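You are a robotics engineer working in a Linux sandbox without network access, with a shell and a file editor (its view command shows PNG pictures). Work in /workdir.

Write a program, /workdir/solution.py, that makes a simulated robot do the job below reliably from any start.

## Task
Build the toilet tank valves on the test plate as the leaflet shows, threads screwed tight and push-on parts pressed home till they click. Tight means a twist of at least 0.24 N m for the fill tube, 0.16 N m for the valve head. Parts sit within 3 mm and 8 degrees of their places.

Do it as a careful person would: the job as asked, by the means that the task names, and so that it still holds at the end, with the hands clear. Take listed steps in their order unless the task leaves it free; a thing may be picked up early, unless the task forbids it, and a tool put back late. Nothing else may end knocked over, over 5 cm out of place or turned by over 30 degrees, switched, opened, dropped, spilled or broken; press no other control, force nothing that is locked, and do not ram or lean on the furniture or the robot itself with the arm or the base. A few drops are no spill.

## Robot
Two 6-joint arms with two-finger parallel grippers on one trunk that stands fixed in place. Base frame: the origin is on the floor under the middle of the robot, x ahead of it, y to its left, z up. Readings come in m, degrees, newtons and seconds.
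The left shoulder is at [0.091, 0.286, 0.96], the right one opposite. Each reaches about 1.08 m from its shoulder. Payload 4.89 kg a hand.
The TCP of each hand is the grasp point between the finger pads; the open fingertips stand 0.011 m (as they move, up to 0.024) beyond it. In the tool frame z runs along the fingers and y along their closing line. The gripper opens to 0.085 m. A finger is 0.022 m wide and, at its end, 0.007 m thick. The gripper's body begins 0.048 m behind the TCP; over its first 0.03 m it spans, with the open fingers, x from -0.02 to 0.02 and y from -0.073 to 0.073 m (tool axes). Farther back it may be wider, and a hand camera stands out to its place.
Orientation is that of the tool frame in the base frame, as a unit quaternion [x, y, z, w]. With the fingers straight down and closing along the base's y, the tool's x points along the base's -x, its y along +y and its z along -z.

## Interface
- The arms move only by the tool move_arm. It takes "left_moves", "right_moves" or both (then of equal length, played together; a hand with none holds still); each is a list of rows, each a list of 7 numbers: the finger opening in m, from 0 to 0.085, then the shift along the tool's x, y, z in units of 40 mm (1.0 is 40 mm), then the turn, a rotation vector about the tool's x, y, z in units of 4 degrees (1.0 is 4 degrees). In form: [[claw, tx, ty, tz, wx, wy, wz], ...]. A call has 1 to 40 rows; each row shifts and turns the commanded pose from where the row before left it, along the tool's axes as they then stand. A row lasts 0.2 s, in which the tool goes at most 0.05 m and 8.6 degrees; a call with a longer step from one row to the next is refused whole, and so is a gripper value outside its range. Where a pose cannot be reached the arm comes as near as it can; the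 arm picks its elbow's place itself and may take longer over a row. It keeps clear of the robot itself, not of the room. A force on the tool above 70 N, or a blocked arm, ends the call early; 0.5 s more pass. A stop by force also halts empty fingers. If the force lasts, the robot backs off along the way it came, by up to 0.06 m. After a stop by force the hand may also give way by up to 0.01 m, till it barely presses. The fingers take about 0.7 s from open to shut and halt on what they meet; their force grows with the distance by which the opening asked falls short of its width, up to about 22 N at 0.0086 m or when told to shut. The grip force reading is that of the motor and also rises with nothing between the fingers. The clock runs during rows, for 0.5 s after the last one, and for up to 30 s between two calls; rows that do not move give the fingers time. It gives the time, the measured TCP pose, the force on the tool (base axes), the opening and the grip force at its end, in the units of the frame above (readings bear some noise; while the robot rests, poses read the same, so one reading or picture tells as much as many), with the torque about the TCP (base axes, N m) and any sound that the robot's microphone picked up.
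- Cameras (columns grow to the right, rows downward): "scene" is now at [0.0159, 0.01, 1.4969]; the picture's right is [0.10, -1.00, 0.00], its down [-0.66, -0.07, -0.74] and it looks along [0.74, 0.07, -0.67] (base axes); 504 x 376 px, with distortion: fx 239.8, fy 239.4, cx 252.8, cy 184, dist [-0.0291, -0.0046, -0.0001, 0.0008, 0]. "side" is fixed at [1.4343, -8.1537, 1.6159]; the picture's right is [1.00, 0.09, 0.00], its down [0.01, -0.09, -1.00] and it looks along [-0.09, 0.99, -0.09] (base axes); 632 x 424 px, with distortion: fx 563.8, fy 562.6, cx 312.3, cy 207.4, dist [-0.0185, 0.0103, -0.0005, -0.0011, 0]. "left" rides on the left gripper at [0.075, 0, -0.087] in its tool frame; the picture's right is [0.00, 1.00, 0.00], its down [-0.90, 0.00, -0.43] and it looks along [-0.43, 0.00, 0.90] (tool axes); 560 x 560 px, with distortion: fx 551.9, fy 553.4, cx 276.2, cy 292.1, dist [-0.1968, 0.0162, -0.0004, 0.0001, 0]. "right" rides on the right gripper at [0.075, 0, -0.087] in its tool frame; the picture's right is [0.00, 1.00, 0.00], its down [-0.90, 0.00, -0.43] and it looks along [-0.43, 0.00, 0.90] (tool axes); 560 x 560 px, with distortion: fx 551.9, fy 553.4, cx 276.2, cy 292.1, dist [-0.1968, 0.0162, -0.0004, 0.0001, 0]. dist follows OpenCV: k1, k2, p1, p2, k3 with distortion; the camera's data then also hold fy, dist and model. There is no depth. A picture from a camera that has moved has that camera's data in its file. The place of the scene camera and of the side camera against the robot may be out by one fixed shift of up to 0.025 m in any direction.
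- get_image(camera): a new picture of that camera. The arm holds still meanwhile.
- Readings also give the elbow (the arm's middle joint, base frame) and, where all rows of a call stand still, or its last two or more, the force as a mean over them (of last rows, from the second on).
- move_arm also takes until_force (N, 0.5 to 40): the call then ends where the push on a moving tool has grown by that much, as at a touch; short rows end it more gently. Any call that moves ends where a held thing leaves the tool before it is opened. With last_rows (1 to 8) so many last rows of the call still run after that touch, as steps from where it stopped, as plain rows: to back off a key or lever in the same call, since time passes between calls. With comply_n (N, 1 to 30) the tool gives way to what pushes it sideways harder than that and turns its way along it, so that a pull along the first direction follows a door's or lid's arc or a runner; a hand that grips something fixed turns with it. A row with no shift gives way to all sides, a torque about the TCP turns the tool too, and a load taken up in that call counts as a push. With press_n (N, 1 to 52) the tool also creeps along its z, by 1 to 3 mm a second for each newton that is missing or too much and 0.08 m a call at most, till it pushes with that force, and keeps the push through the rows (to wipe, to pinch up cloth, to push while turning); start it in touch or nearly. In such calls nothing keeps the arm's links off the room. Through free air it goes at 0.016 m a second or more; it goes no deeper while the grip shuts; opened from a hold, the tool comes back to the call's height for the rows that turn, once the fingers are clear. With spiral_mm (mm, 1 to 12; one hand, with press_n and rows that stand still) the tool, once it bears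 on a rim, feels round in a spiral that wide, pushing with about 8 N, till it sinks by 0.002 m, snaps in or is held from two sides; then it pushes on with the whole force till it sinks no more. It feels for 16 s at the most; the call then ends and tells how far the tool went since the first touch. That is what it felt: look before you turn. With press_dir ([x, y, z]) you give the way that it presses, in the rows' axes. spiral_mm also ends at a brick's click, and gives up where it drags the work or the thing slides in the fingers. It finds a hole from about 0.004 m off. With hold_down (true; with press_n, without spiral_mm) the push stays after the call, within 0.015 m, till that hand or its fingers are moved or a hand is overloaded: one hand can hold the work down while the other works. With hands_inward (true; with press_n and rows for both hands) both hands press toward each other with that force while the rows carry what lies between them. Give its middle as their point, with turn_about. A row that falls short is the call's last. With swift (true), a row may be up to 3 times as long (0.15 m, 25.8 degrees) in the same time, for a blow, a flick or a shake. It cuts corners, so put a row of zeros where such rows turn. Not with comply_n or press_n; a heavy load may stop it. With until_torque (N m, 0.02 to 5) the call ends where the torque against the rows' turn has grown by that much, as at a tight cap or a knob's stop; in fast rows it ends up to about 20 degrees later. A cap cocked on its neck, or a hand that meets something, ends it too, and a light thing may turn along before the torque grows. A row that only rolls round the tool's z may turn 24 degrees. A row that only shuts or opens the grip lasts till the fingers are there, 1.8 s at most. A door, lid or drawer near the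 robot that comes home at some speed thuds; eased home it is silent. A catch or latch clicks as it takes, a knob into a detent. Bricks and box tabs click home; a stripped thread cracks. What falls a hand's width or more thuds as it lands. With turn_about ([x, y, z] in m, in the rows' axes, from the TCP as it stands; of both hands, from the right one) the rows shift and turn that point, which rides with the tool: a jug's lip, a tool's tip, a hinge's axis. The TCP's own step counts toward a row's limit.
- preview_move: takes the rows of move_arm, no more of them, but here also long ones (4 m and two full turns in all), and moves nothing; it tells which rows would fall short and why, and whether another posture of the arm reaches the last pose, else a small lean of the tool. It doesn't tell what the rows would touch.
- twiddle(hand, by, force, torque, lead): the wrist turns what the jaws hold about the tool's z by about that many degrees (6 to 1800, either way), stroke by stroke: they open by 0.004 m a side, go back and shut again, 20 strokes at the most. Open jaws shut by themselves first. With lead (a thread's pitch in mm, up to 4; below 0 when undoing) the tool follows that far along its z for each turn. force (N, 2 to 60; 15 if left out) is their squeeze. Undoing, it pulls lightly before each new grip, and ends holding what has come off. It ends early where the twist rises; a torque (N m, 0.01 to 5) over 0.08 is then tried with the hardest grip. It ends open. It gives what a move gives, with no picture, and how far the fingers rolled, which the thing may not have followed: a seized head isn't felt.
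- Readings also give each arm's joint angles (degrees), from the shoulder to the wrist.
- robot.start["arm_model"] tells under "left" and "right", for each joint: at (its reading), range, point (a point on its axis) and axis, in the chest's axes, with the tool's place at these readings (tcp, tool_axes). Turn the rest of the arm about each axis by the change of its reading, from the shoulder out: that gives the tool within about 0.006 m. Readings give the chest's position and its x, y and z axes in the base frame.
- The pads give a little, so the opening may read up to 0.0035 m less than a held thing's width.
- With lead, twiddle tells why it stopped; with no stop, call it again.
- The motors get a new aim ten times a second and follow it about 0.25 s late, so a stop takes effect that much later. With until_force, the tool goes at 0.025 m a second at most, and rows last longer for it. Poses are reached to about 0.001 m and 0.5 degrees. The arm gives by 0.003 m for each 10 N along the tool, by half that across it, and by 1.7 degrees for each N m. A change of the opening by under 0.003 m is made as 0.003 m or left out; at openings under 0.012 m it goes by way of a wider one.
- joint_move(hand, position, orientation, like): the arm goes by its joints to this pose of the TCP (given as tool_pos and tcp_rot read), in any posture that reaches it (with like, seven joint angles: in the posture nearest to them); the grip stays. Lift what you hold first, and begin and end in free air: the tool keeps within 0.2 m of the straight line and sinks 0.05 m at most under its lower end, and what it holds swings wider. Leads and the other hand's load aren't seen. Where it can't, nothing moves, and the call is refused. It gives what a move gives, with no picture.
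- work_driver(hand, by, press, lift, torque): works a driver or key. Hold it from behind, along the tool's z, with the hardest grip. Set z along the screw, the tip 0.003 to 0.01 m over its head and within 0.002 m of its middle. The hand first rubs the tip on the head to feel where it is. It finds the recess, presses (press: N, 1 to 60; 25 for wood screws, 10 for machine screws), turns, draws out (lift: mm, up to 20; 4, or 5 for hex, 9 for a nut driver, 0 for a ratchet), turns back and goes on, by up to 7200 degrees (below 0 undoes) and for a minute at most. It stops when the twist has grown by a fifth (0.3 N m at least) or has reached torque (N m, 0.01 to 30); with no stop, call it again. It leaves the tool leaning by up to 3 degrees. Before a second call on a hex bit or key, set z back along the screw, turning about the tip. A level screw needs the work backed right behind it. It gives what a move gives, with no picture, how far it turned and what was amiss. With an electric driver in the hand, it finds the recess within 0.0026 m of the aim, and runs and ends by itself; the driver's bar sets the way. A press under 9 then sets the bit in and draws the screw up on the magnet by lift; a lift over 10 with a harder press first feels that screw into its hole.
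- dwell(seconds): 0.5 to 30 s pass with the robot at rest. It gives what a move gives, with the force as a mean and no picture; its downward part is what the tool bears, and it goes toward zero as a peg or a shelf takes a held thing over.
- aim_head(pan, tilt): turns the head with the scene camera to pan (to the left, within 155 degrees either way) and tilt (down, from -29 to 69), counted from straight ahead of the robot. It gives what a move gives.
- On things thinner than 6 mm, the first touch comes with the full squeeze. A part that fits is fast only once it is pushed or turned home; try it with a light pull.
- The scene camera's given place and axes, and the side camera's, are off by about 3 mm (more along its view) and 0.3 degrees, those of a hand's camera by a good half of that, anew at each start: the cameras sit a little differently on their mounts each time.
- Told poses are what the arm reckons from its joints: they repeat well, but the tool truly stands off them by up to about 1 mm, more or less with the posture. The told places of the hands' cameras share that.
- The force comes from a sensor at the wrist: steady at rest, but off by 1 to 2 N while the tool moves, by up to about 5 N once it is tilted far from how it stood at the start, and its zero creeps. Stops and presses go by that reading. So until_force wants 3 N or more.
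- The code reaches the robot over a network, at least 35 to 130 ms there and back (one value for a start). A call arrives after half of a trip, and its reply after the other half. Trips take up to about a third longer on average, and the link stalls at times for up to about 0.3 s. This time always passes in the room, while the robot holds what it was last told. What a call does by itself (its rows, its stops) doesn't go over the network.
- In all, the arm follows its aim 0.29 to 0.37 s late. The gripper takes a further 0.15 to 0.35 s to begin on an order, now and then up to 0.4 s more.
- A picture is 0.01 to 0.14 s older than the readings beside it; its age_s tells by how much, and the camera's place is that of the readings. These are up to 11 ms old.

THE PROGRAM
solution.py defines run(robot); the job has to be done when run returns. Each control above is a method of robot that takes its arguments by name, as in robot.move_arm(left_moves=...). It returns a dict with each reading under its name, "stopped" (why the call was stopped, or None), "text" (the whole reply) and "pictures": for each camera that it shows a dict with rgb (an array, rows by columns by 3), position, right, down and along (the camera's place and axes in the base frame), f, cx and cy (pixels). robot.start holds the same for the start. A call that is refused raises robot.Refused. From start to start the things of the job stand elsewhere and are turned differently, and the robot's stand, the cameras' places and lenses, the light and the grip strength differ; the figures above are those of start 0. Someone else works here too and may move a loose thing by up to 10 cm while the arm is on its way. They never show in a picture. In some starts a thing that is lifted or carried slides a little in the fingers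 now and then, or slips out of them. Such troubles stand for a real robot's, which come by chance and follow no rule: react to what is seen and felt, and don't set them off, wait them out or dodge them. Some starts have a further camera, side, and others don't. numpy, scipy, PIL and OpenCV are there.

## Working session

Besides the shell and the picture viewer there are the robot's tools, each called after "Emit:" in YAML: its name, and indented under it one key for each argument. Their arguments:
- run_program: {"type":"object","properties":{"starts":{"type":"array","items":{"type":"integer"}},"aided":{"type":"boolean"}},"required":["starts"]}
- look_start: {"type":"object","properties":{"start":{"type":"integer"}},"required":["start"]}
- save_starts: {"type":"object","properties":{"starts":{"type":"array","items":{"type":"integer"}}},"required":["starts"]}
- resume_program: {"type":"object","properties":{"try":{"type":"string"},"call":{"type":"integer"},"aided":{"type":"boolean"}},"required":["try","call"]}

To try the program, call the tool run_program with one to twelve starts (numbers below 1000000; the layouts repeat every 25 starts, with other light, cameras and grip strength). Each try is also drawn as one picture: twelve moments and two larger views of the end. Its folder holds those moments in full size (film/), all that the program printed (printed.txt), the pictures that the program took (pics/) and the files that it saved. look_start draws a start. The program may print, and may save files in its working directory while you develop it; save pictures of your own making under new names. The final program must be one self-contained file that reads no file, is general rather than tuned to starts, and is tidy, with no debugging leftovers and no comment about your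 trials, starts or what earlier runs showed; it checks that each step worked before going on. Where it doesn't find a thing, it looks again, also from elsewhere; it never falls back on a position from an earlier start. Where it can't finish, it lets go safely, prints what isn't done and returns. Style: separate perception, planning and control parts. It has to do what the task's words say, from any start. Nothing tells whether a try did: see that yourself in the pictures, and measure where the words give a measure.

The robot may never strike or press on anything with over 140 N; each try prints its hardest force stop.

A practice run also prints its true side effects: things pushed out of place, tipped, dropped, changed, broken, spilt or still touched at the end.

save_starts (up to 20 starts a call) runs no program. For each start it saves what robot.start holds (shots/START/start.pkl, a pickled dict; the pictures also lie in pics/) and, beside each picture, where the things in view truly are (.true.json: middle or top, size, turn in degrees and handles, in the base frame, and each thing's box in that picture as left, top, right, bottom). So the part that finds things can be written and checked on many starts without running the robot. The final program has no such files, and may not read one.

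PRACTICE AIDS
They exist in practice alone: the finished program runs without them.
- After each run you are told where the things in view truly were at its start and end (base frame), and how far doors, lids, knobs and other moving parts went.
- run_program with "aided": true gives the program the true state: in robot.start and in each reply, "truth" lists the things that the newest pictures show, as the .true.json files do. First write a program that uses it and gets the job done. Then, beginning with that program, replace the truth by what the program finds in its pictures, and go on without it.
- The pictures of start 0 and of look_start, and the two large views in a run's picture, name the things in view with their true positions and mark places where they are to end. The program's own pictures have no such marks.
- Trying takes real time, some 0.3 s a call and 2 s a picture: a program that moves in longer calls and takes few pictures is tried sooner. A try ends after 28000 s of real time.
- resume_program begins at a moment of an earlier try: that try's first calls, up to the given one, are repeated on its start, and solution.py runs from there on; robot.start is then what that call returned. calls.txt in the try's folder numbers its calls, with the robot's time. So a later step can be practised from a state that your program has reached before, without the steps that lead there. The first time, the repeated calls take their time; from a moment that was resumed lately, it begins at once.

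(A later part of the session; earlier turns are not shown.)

```bash
cd /workdir; sed -n 360,700p src/20_perception.py
```

```text
def coloured(part, pose, views, cover=()):
    """The share of a part's skin that has its colour in views; small if little of it is in sight."""
    matches, total = [np.zeros(0)], 0
    for view in views:
        skin = seen_outline(view, part.solid, pose)[2]
        shown = skin[view.sees(skin) & ~covered(skin, view.camera.origin, cover)]
        matches.append(view.read(view.tint(part.colour), view.project(shown)))
        total = max(total, len(skin))
    matches = np.concatenate(matches)
    return min(matches.sum() / max(0.8 * len(matches), 0.4 * total, 1), 1.0)


def glimpses(part, view, floor, tilt, inside):
    """Rough sightings of a part that rests on a level at a tilt; `inside` tells which places may be."""
    height, long = floor + part.solid.clearance(tilt), part.height > 2 * part.radius
    axes = tilted(tilt, 4 if long else 12)
    if view.camera.origin[2] < height + 0.05:
        return []
    small = view.reduced((view.camera.origin[2] - height) / max(-view.camera.axes[2, 2], 0.5))
    middles = small.ground(height)
    if long and len(axes) > 1:
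        middles = middles[small.read(small.tint(part.colour), small.project(middles)) > 0.5]
    middles = middles[inside(middles)]
    edge_on = abs(unit(middles - view.camera.origin) @ axes.T) < 0.35
    where, how = np.nonzero(~(edge_on & (part.height < 1.2 * part.radius)))     # a disc would then match any stripe
    return likeliest(small, part.solid, part.colour, middles[where], axes[how], 2)


def find_plate(view):
    """The plate's frame and its score: first its big round seat, at any height, then the other stations."""
    seat, best = STATION_SOLID["flush"], (None, 0.0)
    rough = []
    for depth in 0.18 * 1.08 ** np.arange(18):
        small = view.reduced(depth)
        middles = small.ground(view.camera.origin[2] - depth)
        rough += likeliest(small, seat, None, middles, np.tile(UP, (len(middles), 1)), 2)
    for sighting in sorted(rough, key=lambda sighting: -sighting.score)[:5]:
        values, _ = align(lambda values: [(view, view.camera, seat, Pose(sighting.pose.base + values))], [0.02] * 3)
        centre, headings = sighting.pose.base + values, np.arange(0.0, 360, 1.5)
        along, upright = level(headings + 90), np.tile(UP, (len(headings), 1))
        scores = sum(rate(view.reduced(0.25), solid, None,
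                          centre + solid.height / 2 * UP + along * (STATION_Y[name] - STATION_Y["flush"]),
                          upright, 50, 0) for name, solid in STATION_SOLID.items())
        heading = headings[scores.argmax()]
        plate = fixture(centre - STATION_Y["flush"] * level(heading + 90), heading)
        values, _ = align(lambda values: stations_in([view], moved_plate(plate, values)), [0.01] * 3 + [0.05])
        plate = moved_plate(plate, values)
        supports = sorted(align(lambda _: [item], [1e-6], (0.001,))[1] for item in stations_in([view], plate))
        best = max(best, (plate, supports[1] * plated(view, plate)), key=lambda choice: choice[1])
    return best


def plated(view, plate):
    """How far the place of a plate's top is without the bench's colour (0 to 1)."""
    x, y = np.meshgrid(np.linspace(-0.85, 0.85, 7) * PLATE_HALF[0], np.linspace(-0.9, 0.9, 15) * PLATE_HALF[1])
    points = plate.outer(np.stack([x.ravel(), y.ravel(), np.zeros(x.size)], -1))
    return min(view.read(view.tint("not teal"), view.project(points)).sum() / (0.8 * view.sees(points).sum() + 1), 1)


def moved_plate(plate, values):
    return Frame(plate.origin + values[:3], rotation(values[3] * UP) @ plate.axes)


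def stations_in(views, plate, mount=None):
    return [(view, view.camera if mount is None else view.told.compose(mount), solid, World(plate).station(name))
            for view in views for name, solid in STATION_SOLID.items()]


def calibrate(views, plate):
    """From one camera's views of the bare plate: the plate's frame, that camera's mount, and how well they fit."""
    def mount(values):
        return Frame(values[4:7], rotation(values[7:]))

    values, support = align(lambda values: stations_in(views, moved_plate(plate, values), mount(values)),
                            [0.005] * 3 + [0.03] + [0.002] * 3 + [0.004] * 3,
                            (0.006, 0.004, 0.003, 0.002, 0.001, 0.0006, 0.0006))
    return moved_plate(plate, values), mount(values), support


def leaflet_face(frames, across, up):
    """Points of the leaflet's face, for rows of its frame's origin and heading."""
    lean = np.radians(LEAFLET_LEAN)
    back = level(frames[:, 3]) * np.sin(lean) + UP * np.cos(lean)
    return frames[:, None, :3] + across[:, None] * level(frames[:, 3] + 90)[:, None] + up[:, None] * back[:, None]


def find_leaflet(views, plate):
    """The leaflet's frame, if it is seen: its borders are edges with paper inside them and the bench outside."""
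    half = LEAFLET_SIZE[0] / 2
    border = np.concatenate([np.linspace(-half, half, 14)[1:-1], np.repeat([-half, half], 3)
                             + 1j * np.tile([0.02, 0.05, 0.08], 2)])
    inwards = np.concatenate([np.full(12, 1j), np.repeat([1, -1], 3)])

    def scores(places):
        frames = np.column_stack([plate.outer(places[:, :3]), places[:, 3] + heading_of(plate.axes[:, 0])])
        total = 0
        for view in (view.reduced(0.15) for view in views):
            on, inside, outside, along, face = (
                view.project(leaflet_face(frames, spots.real, spots.imag))
                for spots in (border + by * inwards for by in (0, 0.01, -0.01, 1e-4j, 0.05)))
            edge = -(view.read(view.edges, on) * np.conj(along - on) / (along - on + 1e-12)).real
            merit = 0.5 * edge + view.read(view.printed, inside) - view.read(view.printed, outside) - 0.25
            total = total + ((merit * view.read(view.free, inside) * view.read(view.free, outside)).sum(1)
                             + view.read(view.printed - 0.7 * view.free, face).sum(1))
        return total

    def grid(*ranges):
        return np.stack(np.meshgrid(*ranges), -1).reshape(-1, 4)

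    places = grid(np.arange(0.10, 0.45, 0.012), np.arange(-0.5, 0.5, 0.016), -PLATE_HEIGHT, np.arange(-24, 25, 4))
    places = places[np.argsort(-np.concatenate([scores(some) for some in np.array_split(places, 8)]))[:20]]
    places = (places[:, None] + grid((-0.006, 0, 0.006), (-0.008, 0, 0.008), 0, (-2, 0, 2))).reshape(-1, 4)
    rated = scores(places)
    best = places[rated.argmax()]
    return fixture(plate.outer(best[:3]), best[3] + heading_of(plate.axes[:, 0])) if rated.max() > 4 else None


def behind_leaflet(points, eye, leaflet):
    """Which points the leaflet hides from an eye."""
    if leaflet is None:
        return np.zeros(len(points), bool)
    face = leaflet.compose(Frame(np.zeros(3), rotation([0, np.radians(LEAFLET_LEAN), 0])))
    points, eye = face.inner(points), face.inner(eye)
    on = eye + (points - eye) * (eye[0] / (eye[0] - points[:, :1] - 1e-9))
    return (points[:, 0] > 0.003) & (abs(on[:, 1]) < LEAFLET_SIZE[0] / 2 + 0.01) & (on[:, 2] < LEAFLET_SIZE[1])


def others(world, part):
    """All round things on the bench but one part, as (solid, pose)."""
    return ([(other.solid, pose) for other, pose in world.poses.items() if other is not part]
            + [(solid, world.station(name)) for name, solid in STATION_SOLID.items()])


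def showing(views, part, pose, count=3):
    """The few views that show the most of a part at a pose."""
    def size(view):
        skin = seen_outline(view, part.solid, pose)[2]
        share = view.sees(skin).mean() if len(skin) else 0.0
        return (share > 0.45) * share / np.linalg.norm(pose.base - view.camera.origin)

    sizes = np.array([size(view) for view in views])
    return [views[i] for i in np.argsort(-sizes)[:count] if sizes[i] > 0]


def pitted(pose, view):
    """Whether a view shows the knob's dark bore where a pose has its dome; the two ends are alike in outline."""
    ring = level(np.arange(0.0, 360, 30)) @ turn_between(UP, pose.axis).T
    spots = pose.at(KNOB.height - 0.003) + np.array([0, 0.002, 0.004, 0.010])[:, None, None] * ring
    tones = view.read(view.tones, view.project(spots)).mean(-1)
    return (unit(view.camera.origin - pose.base) @ pose.axis > 0.3
            and np.percentile(tones[-1], 25) - np.percentile(tones[:-1], 20) > 0.33)


def judge(part, pose, views, world, freedom=None):
    """A sighting near a pose, with the other things in the way; it counts for less where it would overlap them."""
    cover = others(world, part)
    sighting = refine(part, pose, views, cover, freedom)
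    if part is KNOB and any(pitted(sighting.pose, view) for view in views):
        sighting.score *= 0.5
    points = part.surface(sighting.pose)
    if not world.on_seat(part, sighting.pose) and (
            any(behind_leaflet(points, view.camera.origin, world.leaflet).mean() > 0.3 for view in views)
            or any(solid.engulfs((points - at.base) @ turn_between(UP, at.axis), 0.004).any() for solid, at in cover)):
        sighting.score *= 0.5
    return sighting


def ranked(part, poses, views, world, freedom=None):
    """Sightings near the first few poses, best first, each from the views that show it."""
    return best_first(judge(part, pose, showing(views, part, pose), world, freedom)
                      for pose in poses[:6]) or [Sighting(None, 0.0)]


def levels(world):
    """What a part may rest on, bench and plate first: heights, each with a test of which points lie over it."""
    def over_bench(points):
        x, y, _ = world.plate.inner(points).T
        return (x > BENCH_X[0]) & (x < REACH_X) & (y > BENCH_Y[0]) & (y < BENCH_Y[1]) & (world.beside_plate(points) > 0)

    def over_disc(centre, radius):
        return lambda points: np.linalg.norm((points - centre)[:, :2], axis=1) < radius

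    built = [(solid, world.station(name)) for name, solid in STATION_SOLID.items()]
    built += [(part.solid, world.place_of(part)) for part in world.fitted]
    tops = [(pose.at(height)[2], over_disc(pose.base, radius))
            for solid, pose in built for radius, height in solid.tops]
    return [(world.bench_z, over_bench), (world.plate.origin[2], lambda points: world.beside_plate(points) < 0), *tops]


def search(part, view, world, anyhow=False):
    """Where in a view a loose part may be, best first: as it is laid out, or `anyhow`, as it may have fallen."""
    def propped(points):
        """Where it may come to rest aslant, against something."""
        gaps_to = [np.linalg.norm(points - pose.at(solid.height / 2), axis=1) - solid.reach
                   for solid, pose in others(world, part)]
        return np.min([world.beside_plate(points), *gaps_to], 0) < part.solid.reach

    def resting(tilts, floors, freedom=None, leaning=False):
        rough = [sighting for tilt in tilts for floor, over in floors for sighting in glimpses(
            part, view, floor, tilt, lambda points: (over(points) & (not leaning or propped(points))
                                                     & ~behind_leaflet(points, view.camera.origin, world.leaflet)))]
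        return [judge(part, sighting.pose, [view], world, freedom) for sighting in best_first(rough)[:8]]

    floors = levels(world)
    found = resting([part.solid.tilt(part.laid_out)], [(world.bench_z + RACK_HEIGHT * part.racked, floors[0][1])])
    if anyhow:
        ways = ("upright", "lying") if part.reversible else ("upright", "lying", "inverted")
        found += resting(map(part.solid.tilt, ways), floors) + resting(part.perches, floors, ASKEW)
        if not any(sighting.score > CERTAIN for sighting in found):
            tilts = (66, 78, 102, 114) if part.slender else (22, 45, 68, 112, 135, 158)
            found += resting([tilt for tilt in tilts if tilt < 90 or not part.reversible], floors[:2], ASKEW, True)
    return best_first(found)


def best_first(sightings):
    """Sightings by their scores, without those that repeat a better one."""
    kept = []
    for sighting in sorted(sightings, key=lambda sighting: -sighting.score):
        if not any(sighting.pose.matches(other.pose, 0.002) for other in kept):
            kept.append(sighting)
    return kept


def poses_of(sightings):
    return [sighting.pose for sighting in sightings]


def chart(views, world):
    """Enters the parts that views show into the world, and gives likely poses of the other ones."""
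    candidates = {part: best_first(sighting for view in views for sighting in search(part, view, world))
                  for part in LEAFLET_ORDER}
    hunches = {}
    for part in sorted(candidates, key=lambda part: -max((seen.score for seen in candidates[part]), default=0)):
        found = ranked(part, poses_of(candidates[part]), views, world)
        if found[0].score > GOOD:
            world.poses[part] = found[0].pose
        else:
            hunches[part] = [sighting.pose for sighting in found if sighting.score > HUNCH]
    for part, partner in ((POST, OVERFLOW), (OVERFLOW, POST)):
        if part in hunches and partner in world.poses:      # the two stand on neighbouring pegs
            hunches[part][:0] = [Pose(world.poses[partner].base + y * world.plate.axes[:, 1]) for y in PEG_Y[::2]]
    return hunches


def find_rack(world):
    """The rack's frame, from the two parts that stand on its pegs."""
    if POST in world.poses and OVERFLOW in world.poses:
        post, along = world.poses[POST].base, world.poses[POST].base - world.poses[OVERFLOW].base
        if abs(np.linalg.norm(along) + PEG_Y[0]) < 0.01:
            return fixture((*post[:2], world.bench_z), heading_of(along) - 90)
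    return None


def locate(part, guess, views, world):
    """The best sighting of a loose part in close views: at a guessed pose, or wherever the last view shows it."""
    fallen = part in world.fallen
    best = max(ranked(part, [guess] + poses_of(search(part, views[-1], world, fallen)), views, world),
               key=lambda sighting: sighting.score + 0.15 * sighting.pose.matches(guess, 0.006))
    if fallen and not part.reversible:
        best = ranked(part, [best.pose, Pose(best.pose.at(part.height), -best.pose.axis)], views, world)[0]
    if len(views) > 1 and (fallen or best.score < CLEAR):
        askew = ranked(part, [best.pose], views, world, ASKEW)[0]
        if askew.score > best.score + 0.08:
            best = askew
    return best


def notice(view, world):
    """Corrects the places of the loose parts that a view clearly shows to have been moved."""
    for part, pose in list(world.poses.items()):
        if part in world.fitted or part in world.fallen:
            continue
        sighting = ranked(part, [pose], [view], world)[0]
        if sighting.score < CLEAR:
            sighting = next((other for other in search(part, view, world)[:1] if other.score > sighting.score + 0.2),
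                            sighting)
        if sighting.score > CLEAR and 0.003 < part.apart(sighting.pose, pose) < 0.2:
            world.poses[part] = sighting.pose


def seated_pose(part, views, world):
    """The pose of a part on its station, at whatever height it has come to rest, with its score."""
    place = world.place_of(part)
    best = Sighting(place, 0.0)
    for rise in np.arange(0, part.entry - part.home + 0.003, 0.004):
        sighting = refine(part, place.raised(rise), views, others(world, part), SEATED)
        if sighting.score > best.score + 0.05:
            best = sighting
        if best.score > CERTAIN:
            break
    return best


def held_pose(part, hold, view):
    """A held part's pose in the tool's frame, with its score: near the one it had, or slid from there."""
    tool, pivot = view.tool, np.array([0, 0, fingertip(view.opening) - 0.006])

    def fit(slide, tilt, slack):
        def posed(values):
            turn = rotation([0, values[3] + tilt, 0])
            return Pose(pivot + turn @ (hold.base + slide - pivot) + values[:3], turn @ hold.axis)

        def camera(values):
            """A squashed part looks as a round one would through a camera that is stretched."""
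            squash = tool.axes @ np.diag(1 + values[4] + np.array([values[5], values[6], 0])) @ tool.axes.T
            middle = tool.outer(posed(values).at(part.height / 2))
            return Frame(middle + np.linalg.solve(squash, view.camera.origin - middle), squash @ view.camera.axes)

        give = 0.03 if part.soft else 1e-6
        values, support = align(lambda values: [(view, camera(values), part.solid, tool.carry(posed(values)))],
                                (0.001, 0.001, slack, 0.015, 0.015, give, give), (0.003, 0.002, 0.001, 0.0006, 0.0004))
        return Sighting(posed(values * (1, 0.3, 1, 1, 1, 1, 1)), support)

    best = fit(0, 0, 0.001)
    if best.score < CLEAR or np.linalg.norm(best.pose.base - hold.base) > 0.002:
        tilts = (0, 0.08, -0.08, 0.16, -0.16) if best.score < SEEN else (0,)
        slid = max((fit(slide * UP, tilt, 0.005) for slide in (0, 0.005, -0.005, 0.01, -0.01) for tilt in tilts),
                   key=lambda sighting: sighting.score - 8 * np.linalg.norm(sighting.pose.base - hold.base))
        if slid.score > best.score - 0.05 and np.linalg.norm(slid.pose.base - hold.base) > 0.0025:
            best = slid
    down = hold.axis * -np.sign(tool.carry(hold).axis[2])
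    sunk = [(slide * down, tilt) for slide in np.arange(0.01, min(part.height / 2, 0.031), 0.005)
            for tilt in np.linspace(-0.32, 0.32, 2 * round(part.height / 0.015) + 1)]
    swung = [(0, tilt) for tilt in np.arange(-1.2, 1.21, 0.08)]
    for starts, enough in ((sunk, CLEAR), (swung, SEEN)):
        if starts and best.score < enough:
            other = max((fit(slide, tilt, 0.005) for slide, tilt in starts), key=lambda sighting: sighting.score)
            if other.score > max(best.score, SEEN) + 0.1:
                best = other
    return best
```

```bash
cd /workdir; sed -n 1,300p src/30_planning.py
```

```text
# ======================================================================================
# Planning
# ======================================================================================

ROW_SHIFT, ROW_TURN = 0.036, 7.5
SLACKS = (0.016, 0.010, 0.006)      # how much wider than a part the fingers open, from roomy to cramped places
TIGHT_GAP = 0.0035                  # least room around the hand at a roomy place
TRAVEL_GAP = 0.022                  # room to keep while it travels
CRUISE = 0.135                      # with the TCP this high over the bench, the fingers clear all loose parts


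def tool_axes(heading, tilt):
    """Fingers down, closing across the heading, tilted towards it; the camera trails behind."""
    heading, tilt = np.broadcast_arrays(np.asarray(heading, float), np.radians(tilt))
    z = level(heading) * np.sin(tilt)[..., None] - UP * np.cos(tilt)[..., None]
    y = level(heading + 90)
    return np.stack([np.cross(y, z), y, z], -1)


class Kinematics:
    """One arm in closed form, elbow up. The left arm is worked out as a mirrored right one."""
    LEAST_BEND = 11.0
    PITCH_RANGE = 262.0     # of the wrist's pitch joint, which turns against the forearm
    ROLL_RANGE = 171.0

    def __init__(self, start, side):
        model = start["arm_model"][side]
        joints, axes = np.array(model["point"]), np.array(model["axis"])
        self.mirror = np.diag([1.0, -1.0 if side == "left" else 1.0, 1.0])
        self.base = self.mirror @ (joints[0] + start["chest position"])

        def apart(a, b, axis):
            return float(np.linalg.norm(np.cross(b - a, axis)))

        self.upper = apart(joints[1], joints[3], axes[1])
        self.fore = apart(joints[3], joints[4], axes[1])
        self.offset = abs((joints[5] - joints[0]) @ axes[1])
        self.wrist = abs((joints[6] - joints[5]) @ axes[5])
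        self.hand = abs((model["tcp"] - joints[5]) @ axes[6])
        self.span = np.sqrt(self.upper ** 2 + self.fore ** 2
                            + 2 * self.upper * self.fore * np.cos(np.radians(self.LEAST_BEND)))

    @property
    def shoulder(self):
        return self.mirror @ self.base

    def _wrist(self, origin, axes):
        axes = self.mirror @ axes @ self.mirror
        centre = origin @ self.mirror - self.base - self.hand * axes[..., 2]
        distance = np.maximum(np.hypot(centre[..., 0], centre[..., 1]), self.offset)
        swing = heading_of(centre) - np.degrees(np.arcsin(self.offset / distance))
        link = unit(np.cross(axes[..., 2], level(swing + 90)))
        root = centre - self.wrist * link
        return axes, swing, link, (root * level(swing)).sum(-1), root[..., 2]

    def joints(self, origin, axes):
        """Swing, shoulder, elbow, wrist pitch, wrist yaw and roll for tool poses, and which are usable."""
        axes, swing, link, out, up = self._wrist(origin, axes)
        cosine = (out ** 2 + up ** 2 - self.upper ** 2 - self.fore ** 2) / (2 * self.upper * self.fore)
        elbow = np.arccos(np.clip(cosine, -1, 1))
        shoulder = np.arctan2(out, up) - np.arctan2(self.fore * np.sin(elbow),
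                                                    self.upper + self.fore * np.cos(elbow))
        pitch = np.arctan2(-link[..., 2], (link * level(swing)).sum(-1))
        yaw = np.arccos(np.clip(-(axes[..., 2] * level(swing + 90)).sum(-1), -1, 1))
        roll = np.arctan2((axes[..., 1] * link).sum(-1), -(axes[..., 0] * link).sum(-1))
        q = np.concatenate([swing[..., None], np.degrees(np.stack([shoulder, elbow, pitch, yaw, roll], -1))], -1)
        usable = ((q[..., 2] > self.LEAST_BEND - 0.5) & (q[..., 2] < 140) & (abs(q[..., 3]) < 88)
                  & (q[..., 1] + q[..., 2] - q[..., 3] < self.PITCH_RANGE) & (abs(q[..., 4] - 90) < 62)
                  & (abs(q[..., 5]) < self.ROLL_RANGE))
        return q, usable

    def _chain(self, q):
        out, across = level(q[..., 0]), level(q[..., 0] + 90)
        shoulder, elbow, pitch = (np.radians(q[..., i, None]) for i in (1, 2, 3))
        bend = self.base + self.upper * (out * np.sin(shoulder) + UP * np.cos(shoulder))
        end = bend + self.fore * (out * np.sin(shoulder + elbow) + UP * np.cos(shoulder + elbow))
        return bend, end, across, out * np.cos(pitch) - UP * np.sin(pitch)

    def tool(self, q):
        """The tool's origins and axes for joint angles."""
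        _, end, across, link = self._chain(q)
        yaw, roll = np.radians(q[..., 4, None]), np.radians(q[..., 5, None])
        z = np.cross(across, link) * np.sin(yaw) - across * np.cos(yaw)
        x = np.cross(link, z) * np.sin(roll) - link * np.cos(roll)
        origin = end + self.offset * across + self.wrist * link + self.hand * z
        return origin @ self.mirror, self.mirror @ np.stack([x, np.cross(z, x), z], -1) @ self.mirror

    def spheres(self, q):
        """Centres and radii of spheres that cover the forearm and the wrist."""
        bend, end, across, link = self._chain(q)
        centres = [bend + (end - bend) * share for share in np.linspace(0, 1, 9)]
        centres += [end + across * by for by in (-0.02, 0.045, 0.09)]
        centres += [end + across * self.offset + link * by for by in (-0.02, 0.02, 0.06)]
        return np.stack(centres, -2) @ self.mirror, np.array([0.064] + [0.046] * (len(centres) - 1))

    def within_reach(self, tool):
        """The tool pose, drawn in towards the shoulder as far as it has to be."""
        for _ in range(3):
            _, swing, _, out, up = self._wrist(tool.origin, tool.axes)
            excess = out - np.sqrt(max((self.span - 0.001) ** 2 - up ** 2, 0.01))
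            if excess <= 0:
                break
            tool = tool.shifted(-excess * level(swing) @ self.mirror)
        return tool


def hand_spheres(opening):
    """Rows of x, y, z, radius (tool frame) for the finger ends, and for the rest of the hand."""
    inner, end = opening / 2, fingertip(opening)
    knee = -0.072 - 0.014 * (opening / WIDEST) ** 2
    fingers, body = [], [(0.080, 0, -0.0955, 0.021), (0.055, 0, -0.110, 0.009)]
    for y in (-1, 1):
        fingers += [(x, y * (inner + 0.0035), end - 0.004, 0.004) for x in (-0.0075, 0, 0.0075)]
        for x in (-1, 1):
            fingers += [(x * 0.005, y * (inner + 0.0068), end - back, 0.0068) for back in (0.012, 0.023, 0.034)]
            body += [(x * 0.005, y * (inner + out), end - 0.046, 0.0095) for out in (0.010, 0.023)]
            body += [(x * 0.011, y * (inner + 0.021) / 2, (end - 0.121) / 2, 0.007),
                     (x * 0.010, y * 0.010, -0.058, 0.011), (-0.043, y * 0.008, -0.0985 + x * 0.009, 0.015)]
        body += [(0, y * ((1 - share) * (inner + 0.025) + share * 0.063),
                  (1 - share) * (end - 0.048) + share * knee, 0.009) for share in (0.33, 0.67, 1)]
        body.append((0, y * 0.022, -0.080, 0.021))
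    body += [(*(0.028 * level(heading)[:2]), -0.107, 0.011) for heading in np.arange(0.0, 360, 40)]
    body += [(0, 0, -back, 0.041) for back in (0.135, 0.16, 0.185, 0.21, 0.24, 0.27)]
    return np.array(fingers), np.array(body)


def part_spheres(part, pose):
    """Rows of x, y, z, radius that outline a part."""
    return np.pad(part.surface(pose), ((0, 0), (0, 1)), constant_values=0.002)


def prism(centre, top, radius=0.0, half=(0.0, 0.0), along=(1.0, 0.0)):
    """An obstacle that stands on the floor: a rectangle, widened by a radius, up to a height."""
    return (centre[0], centre[1], along[0], along[1], half[0], half[1], radius, top)


def solid_prisms(solid, pose):
    if abs(pose.axis[2]) > 0.9:
        return [prism(pose.at(high), max(pose.at(low)[2], pose.at(high)[2]), radius)
                for radius, low, high in solid.sections]
    return [prism(pose.at((low + high) / 2), max(pose.at(low)[2], pose.at(high)[2]) + radius,
                  half=((high - low) / 2, radius), along=unit(pose.axis[:2])) for radius, low, high in solid.sections]


def obstacles(world):
    """All that a hand may hit, as lists of prisms by name."""
    def box(frame, at, half):
        centre = frame.outer(at)
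        return prism(centre, centre[2], half=half, along=frame.axes[:2, 0])

    found = {"bench": [box(world.plate, [np.mean(BENCH_X), 0, -PLATE_HEIGHT], (np.ptp(BENCH_X) / 2 + 0.15, 1.5))],
             "plate": [box(world.plate, [0, 0, 0], PLATE_HALF),
                       box(world.plate, [0, 0, 0.005 - PLATE_HEIGHT], FLANGE_HALF)]}
    for name, solid in STATION_SOLID.items():
        found[name] = solid_prisms(solid, world.station(name))
    if world.calibrated:
        found["wall"] = [box(world.plate, [0, WALL_Y + 0.5, 1.0], (2.0, 0.5))]
    if world.rack is not None:
        found["rack"] = [box(world.rack, [0, 0, RACK_HEIGHT], RACK_HALF)]
        for y in PEG_Y:
            found["rack"] += solid_prisms(PEG, Pose(world.rack.outer([0, y, RACK_HEIGHT])))
    if world.leaflet is not None:
        slope = LEAFLET_SIZE[1] * np.array([np.sin(np.radians(LEAFLET_LEAN)), 0, np.cos(np.radians(LEAFLET_LEAN))])
        found["leaflet"] = [box(world.leaflet, [share * slope[0] + 0.1, 0, (share + 0.2) * slope[2]],
                                (0.1, LEAFLET_SIZE[0] / 2)) for share in np.arange(0, 0.9, 0.2)]
    if not world.surveyed:
        found["unknown"] = [box(world.plate, [np.mean(BENCH_X), 0, 0.13], (np.ptp(BENCH_X) / 2, 1.5)),
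                            box(world.plate, [0.4, 0, 0.25], (0.25, 1.5))]
    for part, pose in world.poses.items():
        found[part.name] = solid_prisms(part.solid, pose)
    return found


def prism_table(named, without=()):
    return np.array([row for name, rows in named.items() if name not in without for row in rows])


def gaps(centres, radii, table):
    """The least distance between each set of spheres (last but one axis) and the prisms."""
    least = np.full(centres.shape[:-1], np.inf)
    for x, y, cos, sin, half_x, half_y, radius, top in table:
        dx, dy = centres[..., 0] - x, centres[..., 1] - y
        beside = np.hypot(np.maximum(abs(dx * cos + dy * sin) - half_x, 0),
                          np.maximum(abs(dy * cos - dx * sin) - half_y, 0)) - radius
        least = np.minimum(least, np.hypot(np.maximum(beside, 0), np.maximum(centres[..., 2] - top, 0)))
    return (least - radii).min(-1)


def cheapest_way(costs, steps, first, last):
    """The cheapest row of neighbouring cells between two, in a grid of costs per length with these steps."""
    cells, costs = np.argwhere(np.isfinite(costs)), costs[np.isfinite(costs)]
    tree = KDTree(cells)
    a, b = tree.query_pairs(1.8, output_type="ndarray").T
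    links = (costs[a] + costs[b]) * np.linalg.norm((cells[a] - cells[b]) * steps, axis=1)
    way, end = ([tree.query(cell)[1]] for cell in (first, last))
    onward = csgraph.dijkstra(csr_matrix((links, (a, b)), (len(cells),) * 2), False, end, True)[1][0]
    while onward[way[-1]] >= 0:
        way.append(onward[way[-1]])
    return [tuple(cell) for cell in cells[way]]


@dataclass(frozen=True)
class Grasp:
    """The point of a part's axis at this height lies at x across the pads, depth from their end."""
    tilt: float
    height: float
    across: float
    depth: float
    cost: float

    def hold(self, part):
        """The part's pose in the tool's frame."""
        axis = UP @ tool_axes(0, self.tilt)
        return Pose(np.array([self.across, 0, fingertip(part.width) - self.depth]) - self.height * axis, axis)


def grasps(part, way, fitting=True):
    """Ways to take a part by its sides as it rests; for `fitting`, the fingers stay clear of its seat."""
    tall = part.band[0] > 0.02
    if way == "inverted":
        return [Grasp(grasp.tilt + 180, part.height - grasp.height, grasp.across, grasp.depth, 0.0)
                for grasp in grasps(part, "upright", False)]
    if tall and way == "upright":
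        return [Grasp(tilt, height, 0.0, 0.012, abs(tilt) / 60 + 0.1 * (height != part.band[1]))
                for tilt in (0, 5, -5, *range(10, 61, 10), *range(-10, -61, -10), 45, -45) for height in part.band]
    if tall:
        heights = part.band if fitting or not part.slender else np.arange(0.035, part.height - 0.012, 0.015)
        pads = ((0.0, 0.006, 0.0), (0.0, 0.003, 1.0), (0.005, 0.002, 1.2), (-0.005, 0.002, 1.2))
        return [Grasp(tilt, height, across, depth, cost + (abs(tilt) / 60 + 0.1 * (height != part.band[1]) if fitting
                                                           else 10 * abs(height - part.height / 2)))
                for tilt in range(-110, 111, 10) for height in heights for across, depth, cost in pads]
    found = [Grasp(tilt, np.mean(part.band), 0.0, 0.006, 0.0) for tilt in (-90, 90) if way == "lying" and not fitting]
    for tilt in (0, 4, -4, 8, -8, 13, -13, 20, -20, 27, -27, -35, -42, -50, -58):
        across = 0.006 * np.clip(tilt / 20, -1, 1)
        height = part.sunk * fitting + 0.0015 + (PAD_HALF - abs(across)) * np.sin(np.radians(abs(tilt)))
        if part.band[1] - height > 0.0034:
            found.append(Grasp(tilt, height, across, 0.0, abs(tilt) / 30))
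    return found


def open_width(part, slack=SLACKS[0]):
    return min(part.width + slack, WIDEST)


def tool_for(hold, pose, near):
    """The tool pose that puts a held part at a pose, with its axes as close to `near` as can be."""
    axes = turn_between(near @ hold.axis, pose.axis) @ near
    return Frame(pose.base - axes @ hold.base, axes)


@dataclass
class Transfer:
    """One carry: which hand takes the part how, with what opening and axes, and to which spot (None: its place)."""
    side: str
    grasp: Grasp
    opening: float
    axes: np.ndarray
    spot: Pose
    cost: float


class Planner:
    """Chooses grasps, viewpoints and paths that the arms reach and that touch nothing."""
    HEADINGS = np.arange(0.0, 360, 6)
    SWING_ASIDE = {"left": 27, "right": 50}     # for an arm at rest; the left one has a wall beside it

    def __init__(self, start):
        self.arms = {side: Kinematics(start, side) for side in SIDES}
        self.world = None
        between = np.mean([start[side + "_tool_pos"] for side in SIDES], 0)
        self.ahead = 0.82 * level(heading_of(between)) + (between[2] - 0.3) * UP

    def search_targets(self):
        """Where to look for the plate: below and beyond the hands as they began, then farther and farther off."""
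        return [self.ahead[2] * UP + reach * level(heading_of(self.ahead) + aside) for reach, aside in (
            (0.82, 0), (0.82, -15), (0.82, 15), (0.65, 0), (1.0, 0), (0.75, -32), (0.75, 28), (0.6, -20), (0.6, 20))]

    def survey_targets(self):
        """Points of the bench whose pictures together cover it."""
        return [self.world.plate.outer([x, y, -PLATE_HEIGHT]) for y in (0.40, 0.04, -0.32) for x in (-0.09, 0.15)]

    def room(self, side, origins, axes, opening, beside=(), load=None):
        """Joint angles of tool poses and the room around the arm; negative where it can't go.

        The finger ends may come close to the obstacles named in `beside`.
        """
        arm = self.arms[side]
        q, usable = arm.joints(origins, axes)
        room = np.where(usable, 1.0, -1.0)
        if usable.any():
            named = dict(obstacles(self.world) if self.world else {}, arm=[self._resting_arm(SIDES[side == "left"])])
            fingers, body = hand_spheres(opening)
            if load is not None:
                fingers = np.concatenate([fingers, load])

            def placed(spheres):
                return origins[usable][:, None] + spheres[:, :3] @ axes[usable].swapaxes(-1, -2)

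            room[usable] = np.minimum.reduce([gaps(placed(fingers), fingers[:, 3], prism_table(named, beside)),
                                              gaps(placed(body), body[:, 3], prism_table(named)),
```

```bash
cd /workdir; sed -n 300,570p src/30_planning.py
```

```text
                                              gaps(placed(body), body[:, 3], prism_table(named)),
                                              gaps(*arm.spheres(q[usable]), prism_table(named))])
        return q, room

    def supports(self, part):
        """What the fingers come close to when they fit a part."""
        return ("plate", part.station, part.name,
                *(other.name for other in self.world.fitted if other.station == part.station))

    def handlings(self, side, part, pose, holds, rise, beside, slack=SLACKS[0]):
        """For each hold, the least cost of having the part at a pose and `rise` above, and the tool's axes."""
        arm = self.arms[side]
        spin = turn_between(UP, pose.axis) @ rotation(np.radians(self.HEADINGS)[:, None] * UP)
        axes = np.array([spin @ turn_between(tool_axes(0, 0) @ hold.axis, UP) @ tool_axes(0, 0) for hold in holds])
        origins = pose.base - np.einsum("ghij,gj->ghi", axes, np.array([hold.base for hold in holds]))
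        opening = open_width(part, slack)
        q_high, usable = arm.joints(origins + rise * UP, axes)
        corners = np.array([(x, y * (opening / 2 + 0.007), fingertip(part.width))
                            for x in (-PAD_HALF, PAD_HALF) for y in (-1, 1)])
        usable &= origins[..., 2] + (axes[..., 2, :] @ corners.T).min(-1) > self.world.bench_z + 0.0005
        usable &= abs(axes[..., 2, 1]) < 0.5
        q, room = np.zeros_like(q_high), np.zeros(usable.shape)
        q[usable], room[usable] = self.room(side, origins[usable], axes[usable], opening, ("bench", *beside))
        cost = (3 * np.clip(1 - room / 0.016, 0, 1) ** 2 + 0.8 * np.clip(1 - q_high[..., 2] / 28, 0, 1)
                + 0.15 * abs(q[..., 5]) / 180 + np.clip((abs(q[..., 5]) - 155) / 30, 0, 1) + 6 * abs(axes[..., 2, 1]))
        cost[room < TIGHT_GAP * slack / SLACKS[0]] = np.inf
        return cost.min(1), axes[np.arange(len(holds)), cost.argmin(1)]

    def close_by(self, part, pose):
        """What the fingers come close to when they take a part at a pose."""
        return self.supports(part) if self.world.on_seat(part, pose) else (part.name,)

    def takes(self, part, pose, holds, slack=SLACKS[0]):
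        """For each hand, the handlings of a part at a pose."""
        return {side: self.handlings(side, part, pose, holds, 0.025, self.close_by(part, pose), slack)
                for side in SIDES}

    def eased(self, part, transfer, tool):
        """The tool pose of a grasp; in a cramped place it is set off along the closing line, to the roomier side."""
        shifts = np.array([0, -0.5, 0.5, -1, 1, -1.5, 1.5])[:, None] / 1000 * tool.axes[:, 1]
        room = self.room(transfer.side, tool.origin + shifts, np.tile(tool.axes, (len(shifts), 1, 1)),
                         transfer.opening, ("bench", *self.close_by(part, self.world.poses[part])))[1]
        return tool.shifted(shifts[(np.minimum(room, TIGHT_GAP) - np.linalg.norm(shifts, axis=1) / 2).argmax()])

    def fits(self, part, holds, slack=SLACKS[0]):
        """For each hand, the handlings of a part at its place."""
        return {side: self.handlings(side, part, self.world.place_of(part), holds, part.entry - part.home + 0.008,
                                     self.supports(part), slack) for side in SIDES}

    def transfer(self, part, aside=False):
        """The next carry of a part: to its place if one grasp does that well, else or `aside` to a free spot."""
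        choices = []
        for slack in SLACKS:
            choices.append(self._transfer(part, slack, aside))
            choices[-1].cost += 60 * (SLACKS[0] - slack)
            if choices[-1].cost < 4:
                break
        best = min(choices, key=lambda transfer: transfer.cost)
        return best if np.isfinite(best.cost) else None

    def hindrances(self, part):
        """The loose parts that stand close to a part, the nearest first."""
        world = self.world
        spheres = part_spheres(part, world.poses[part])
        apart = {other: gaps(spheres[:, :3], 0.0, solid_prisms(other.solid, pose))
                 for other, pose in world.poses.items() if other not in (part, *world.fitted)}
        return sorted((other for other in apart if apart[other] < 0.05), key=apart.get)

    def _transfer(self, part, slack, aside):
        def holds(options):
            return [grasp.hold(part) for grasp in options]

        def cheapest(options, takes, puts, spot):
            costs = {side: takes[side][0] + puts[side][0] + [grasp.cost for grasp in options] for side in SIDES}
            side = min(SIDES, key=lambda side: costs[side].min())
            i = int(costs[side].argmin())
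            return Transfer(side, options[i], open_width(part, slack), takes[side][1][i], spot, costs[side][i])

        @lru_cache(maxsize=None)
        def fitting(way):
            options = grasps(part, way)
            return options, self.fits(part, holds(options))

        def direct(start, slack=SLACKS[0]):
            options, fits = fitting(start.way)
            return cheapest(options, self.takes(part, start, holds(options), slack), fits, None)

        pose = self.world.poses[part]
        best = direct(pose, slack)
        if aside:
            best.cost = np.inf
        if best.cost < 2.5:
            return best
        loose = grasps(part, pose.way, fitting=False)
        takes = self.takes(part, pose, holds(loose), slack)
        ways = ["upright"] if pose.way == "upright" else ["lying"] if part.slender else ["upright", "lying"]
        for spot in chain.from_iterable(self.free_spots(part, way, part.middle(pose)) for way in ways):
            handy = np.flatnonzero(np.isfinite(np.minimum(takes["left"][0], takes["right"][0])))
            if not len(handy):
                break
            options = [loose[i] for i in handy]
            relay = cheapest(options, {side: [rows[handy] for rows in takes[side]] for side in SIDES},
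                             self.takes(part, spot, holds(options)), spot)
            relay.cost = 0.5 * relay.cost + 1.2 + 2 * part.apart(pose, spot)
            if relay.cost < best.cost:
                relay.cost += direct(spot).cost
                best = min(best, relay, key=lambda transfer: transfer.cost)
        return best

    def placing(self, side, part, hold, spot=None):
        """The tool's axes and the opening to let go with, for putting a held part at a spot or else at its place."""
        for slack in SLACKS:
            cost, axes = (self.takes(part, spot, [hold], slack) if spot else self.fits(part, [hold], slack))[side]
            if np.isfinite(cost[0]):
                return axes[0], open_width(part, slack)
        raise OutOfReach("the hand has no room to put it there")

    def spare_spot(self, side, part, hold, near):
        """A free spot where a part can be put down as it is held."""
        for way in ("lying", "upright") if part.slender else ("upright", "lying", "inverted"):
            for spot in self.free_spots(part, way, near):
                if np.isfinite(self.takes(part, spot, [hold])[side][0][0]):
                    return spot
        raise OutOfReach("there is no room to put it down")

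    def free_spots(self, part, way, near):
        """Roomy places on the bench, in easy reach and not far from a point, where a part can rest in a way."""
        world = self.world
        x, y = np.meshgrid(np.arange(BENCH_X[0] + 0.07, 0.0, 0.02), np.arange(-0.40, 0.50, 0.02))
        spots = world.plate.outer(np.stack([x.ravel(), y.ravel(), np.full(x.size, -PLATE_HEIGHT)], -1))
        far = np.sort([np.linalg.norm((spots - arm.shoulder)[:, :2], axis=1) for arm in self.arms.values()], 0)
        awkward = (np.maximum(far[0] - 0.8, 0) + 0.3 * np.maximum(far[1] - 0.85, 0)
                   + 0.2 * np.linalg.norm((spots - near)[:, :2], axis=1))
        table = prism_table(obstacles(world), ("bench", part.name))
        height, found = part.solid.clearance(part.solid.tilt(way)), []
        for axis in tilted(part.solid.tilt(way), 45):
            points = spots[:, None] + np.linspace(-0.5, 0.5, 5)[:, None] * part.height * axis * (1, 1, 0)
            room = np.minimum(gaps(points, part.radius, table), world.plate.inner(points)[..., 0].min(1) - BENCH_X[0])
            score = np.where(room > 0.02, np.minimum(room, 0.06) - 0.3 * awkward, -np.inf)
            for _ in range(3 if way == "lying" else 8):
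                best = spots[score.argmax()]
                if np.isfinite(score.max()):
                    found.append(Pose(best + height * UP - part.height / 2 * axis, axis))
                score[np.linalg.norm(spots - best, axis=1) < (0.2 if way == "lying" else 0.07)] = -np.inf
        return found

    def _climb(self, side, tool, height):
        steps = int(np.ceil(max(height - tool.origin[2], 0) / 0.02))
        return [tool] + [self.arms[side].within_reach(tool.shifted(UP * (height - tool.origin[2]) * i / steps))
                         for i in range(1, steps + 1)]

    def _swing(self, side, start, goal):
        arm = self.arms[side]
        first, last = (arm.joints(tool.origin, tool.axes)[0] for tool in (start, goal))
        count = 2
        while True:
            origins, axes = arm.tool(np.linspace(first, last, count))
            turns = Rotation.from_matrix(axes[:-1].swapaxes(1, 2) @ axes[1:]).magnitude()
            excess = max(np.linalg.norm(np.diff(origins, axis=0), axis=1).max() / ROW_SHIFT,
                         np.degrees(turns.max()) / ROW_TURN)
            if excess <= 1:
                return [start] + [Frame(*pose) for pose in zip(origins[1:-1], axes[1:-1])] + [goal]
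            count = max(count + 1, int(count * excess * 0.8))

    def _lowest(self, side, tools, floors, opening, load):
        """A stretch of a path, moved aside and down so that a load stays low; its ends stay over their floors."""
        steps, lane = np.array([ROW_SHIFT, 0.025, 0.018]), 6
        aside = unit(np.cross(UP, tools[-1].origin - tools[0].origin))
        shifts = np.arange(-lane, lane + 1)[:, None, None] * steps[1] * aside - np.arange(16)[:, None] * steps[2] * UP
        origins = np.array([tool.origin for tool in tools])[:, None, None] + shifts
        axes = np.broadcast_to(np.array([tool.axes for tool in tools])[:, None, None], (*origins.shape, 3))
        heights = origins[..., 2] + (axes[..., 2, :] @ load[:, :3].T).min(-1) - self.world.bench_z
        free = (heights > TRAVEL_GAP) & (self.world.plate.inner(origins)[..., 0] > BENCH_X[0] + 0.06)
        room = np.zeros(free.shape)
        room[free] = self.room(side, origins[free], axes[free], opening, load=load)[1]
        free = room >= TRAVEL_GAP
        free[:, lane, 0] = True
        risks = np.where(free, 0.005 + heights ** 2 + 0.04 * np.clip(1 - room / (2 * TRAVEL_GAP), 0, 1), np.inf)
        ends = [(i, lane, np.cumprod((free[i, lane] & (origins[i, lane, :, 2] >= floor))[1:]).sum())
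                for i, floor in zip((0, len(tools) - 1), floors)]
        return [Frame(origins[cell], axes[cell]) for cell in cheapest_way(risks, steps, *ends)]

    def path(self, side, start, goal, opening, load=None):
        """Tool poses from start to goal: up and across by the joints, and the last stretch down.

        A load is carried as low as there is room; an empty hand stays over all loose parts.
        """
        def room(tools):
            origins, axes = np.array([tool.origin for tool in tools]), np.array([tool.axes for tool in tools])
            return self.room(side, origins, axes, opening, load=load)[1]

        ends = room([start, goal])
        cruise = -np.inf if self.world is None else self.world.bench_z + CRUISE
        low = max(min(start.origin[2], goal.origin[2]), cruise if load is None else -np.inf)
        best, best_shortfall = None, np.inf
        for height in (low, *np.arange(low + 0.04, 1.30, 0.04)):
            up, down = self._climb(side, start, height), self._climb(side, goal, height)
            across = self._swing(side, up[-1], down[-1])
            shortfall = max(TRAVEL_GAP - room(across[1:] if ends[0] < -0.5 else across).min(),
                            *(5 * (min(TIGHT_GAP, end - 0.001) - room(leg).min())
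                              for leg, end in zip((up, down), ends)))
            if shortfall < best_shortfall:
                best, best_shortfall = (up, across, down), shortfall
            if shortfall <= 0:
                break
        if best_shortfall > TRAVEL_GAP - TIGHT_GAP:
            raise OutOfReach("no free way for the %s hand" % side)
        up, across, down = best
        if load is not None:
            across = self._lowest(side, across, (start.origin[2], goal.origin[2]), opening, load)
        ascent = [tool for tool in up if tool.origin[2] < across[0].origin[2]]
        descent = [tool for tool in down[::-1] if tool.origin[2] < across[-1].origin[2]]
        high = sum(tool.origin[2] > max(cruise, goal.origin[2] + 0.05) for tool in descent)
        return (ascent + across)[1:] + descent[:high], descent[high:]

    def viewpoints(self, side, target, distance, pitch=25.0, ignore=()):
        """Costs, tool poses and lines of sight for looking at a point from about that far and that obliquely."""
        headings, pitches, distances = (grid.ravel() for grid in np.meshgrid(
            np.arange(0.0, 360, 12), np.arange(5.0, 56, 10), distance * np.array([0.85, 1.0, 1.2, 1.45])))
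        sights = tool_axes(headings, pitches)[..., 2]
        axes = tool_axes(headings, pitches - CAMERA_PITCH + 4)
        origins = target - distances[:, None] * sights - axes @ CAMERA_AT
        q, room = self.room(side, origins, axes, WIDEST)
        cost = (abs(pitches - pitch) / 25 + 3 * abs(np.log(distances / distance)) + abs(q[:, 5]) / 150
                + 0.5 * np.clip(1 - q[:, 2] / 35, 0, 1))
        if self.world is not None:
            rays = target - sights[:, None] * np.linspace(0.04, 0.25, 15)[:, None]
            clear = gaps(rays, 0.0, prism_table(obstacles(self.world), ("bench", "unknown", *ignore)))
            cost += 3 * np.clip(1 - clear / 0.03, 0, 1)
        cost[room < TRAVEL_GAP] = np.inf
        return cost, origins, axes, sights

    def viewpoint(self, target, distance, pitch=25.0, sides=SIDES, busy=None, unlike=(), ignore=()):
        """The hand and tool pose for a look; the `busy` hand is preferred, and sights `unlike` some."""
        choices = []
        for side in sides:
            cost, origins, axes, sights = self.viewpoints(side, target, distance, pitch, ignore)
            cost += 0.8 * (side != busy) + np.linalg.norm(target - self.arms[side].shoulder)
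            for sight in unlike:
                cost += 4 * np.clip(1 - np.linalg.norm(sights - sight, axis=1) / 0.6, 0, 1)
            i = int(cost.argmin())
            choices.append((cost[i], side, Frame(origins[i], axes[i])))
        cost, side, tool = min(choices, key=lambda choice: choice[0])
        if not np.isfinite(cost):
            raise OutOfReach("no hand can look there")
        return side, tool

    def resting(self, side):
        """Where a hand waits, high and out of the other's way."""
        arm = self.arms[side]
        swing = heading_of(arm.mirror @ (self.ahead - arm.shoulder)) - self.SWING_ASIDE[side]
        return Frame(*arm.tool(np.array([swing, -14.0, 102.0, 0.0, 90.0, 0.0])))

    def _resting_arm(self, side):
        shoulder, tool = self.arms[side].shoulder, self.resting(side).origin
        along = (tool - shoulder)[:2]
        return prism((shoulder + tool) / 2, 1.6, 0.09, (np.linalg.norm(along) / 2, 0.0), unit(along))

    def from_above(self, tips, opening):
        """The hand and the most upright tool pose that bring the fingertips to a point."""
        for lean in np.arange(0.0, 12.1, 0.5):
            for side in sorted(SIDES, key=lambda side: np.linalg.norm(tips - self.arms[side].shoulder)):
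                arm = self.arms[side]
                axes = tool_axes(heading_of(tips - arm.shoulder), lean)
                tool = Frame(tips - axes[:, 2] * fingertip(opening), axes)
                if arm.joints(tool.origin + 0.003 * UP, axes)[1]:
                    return side, tool
        raise OutOfReach("no hand reaches it from above")
```

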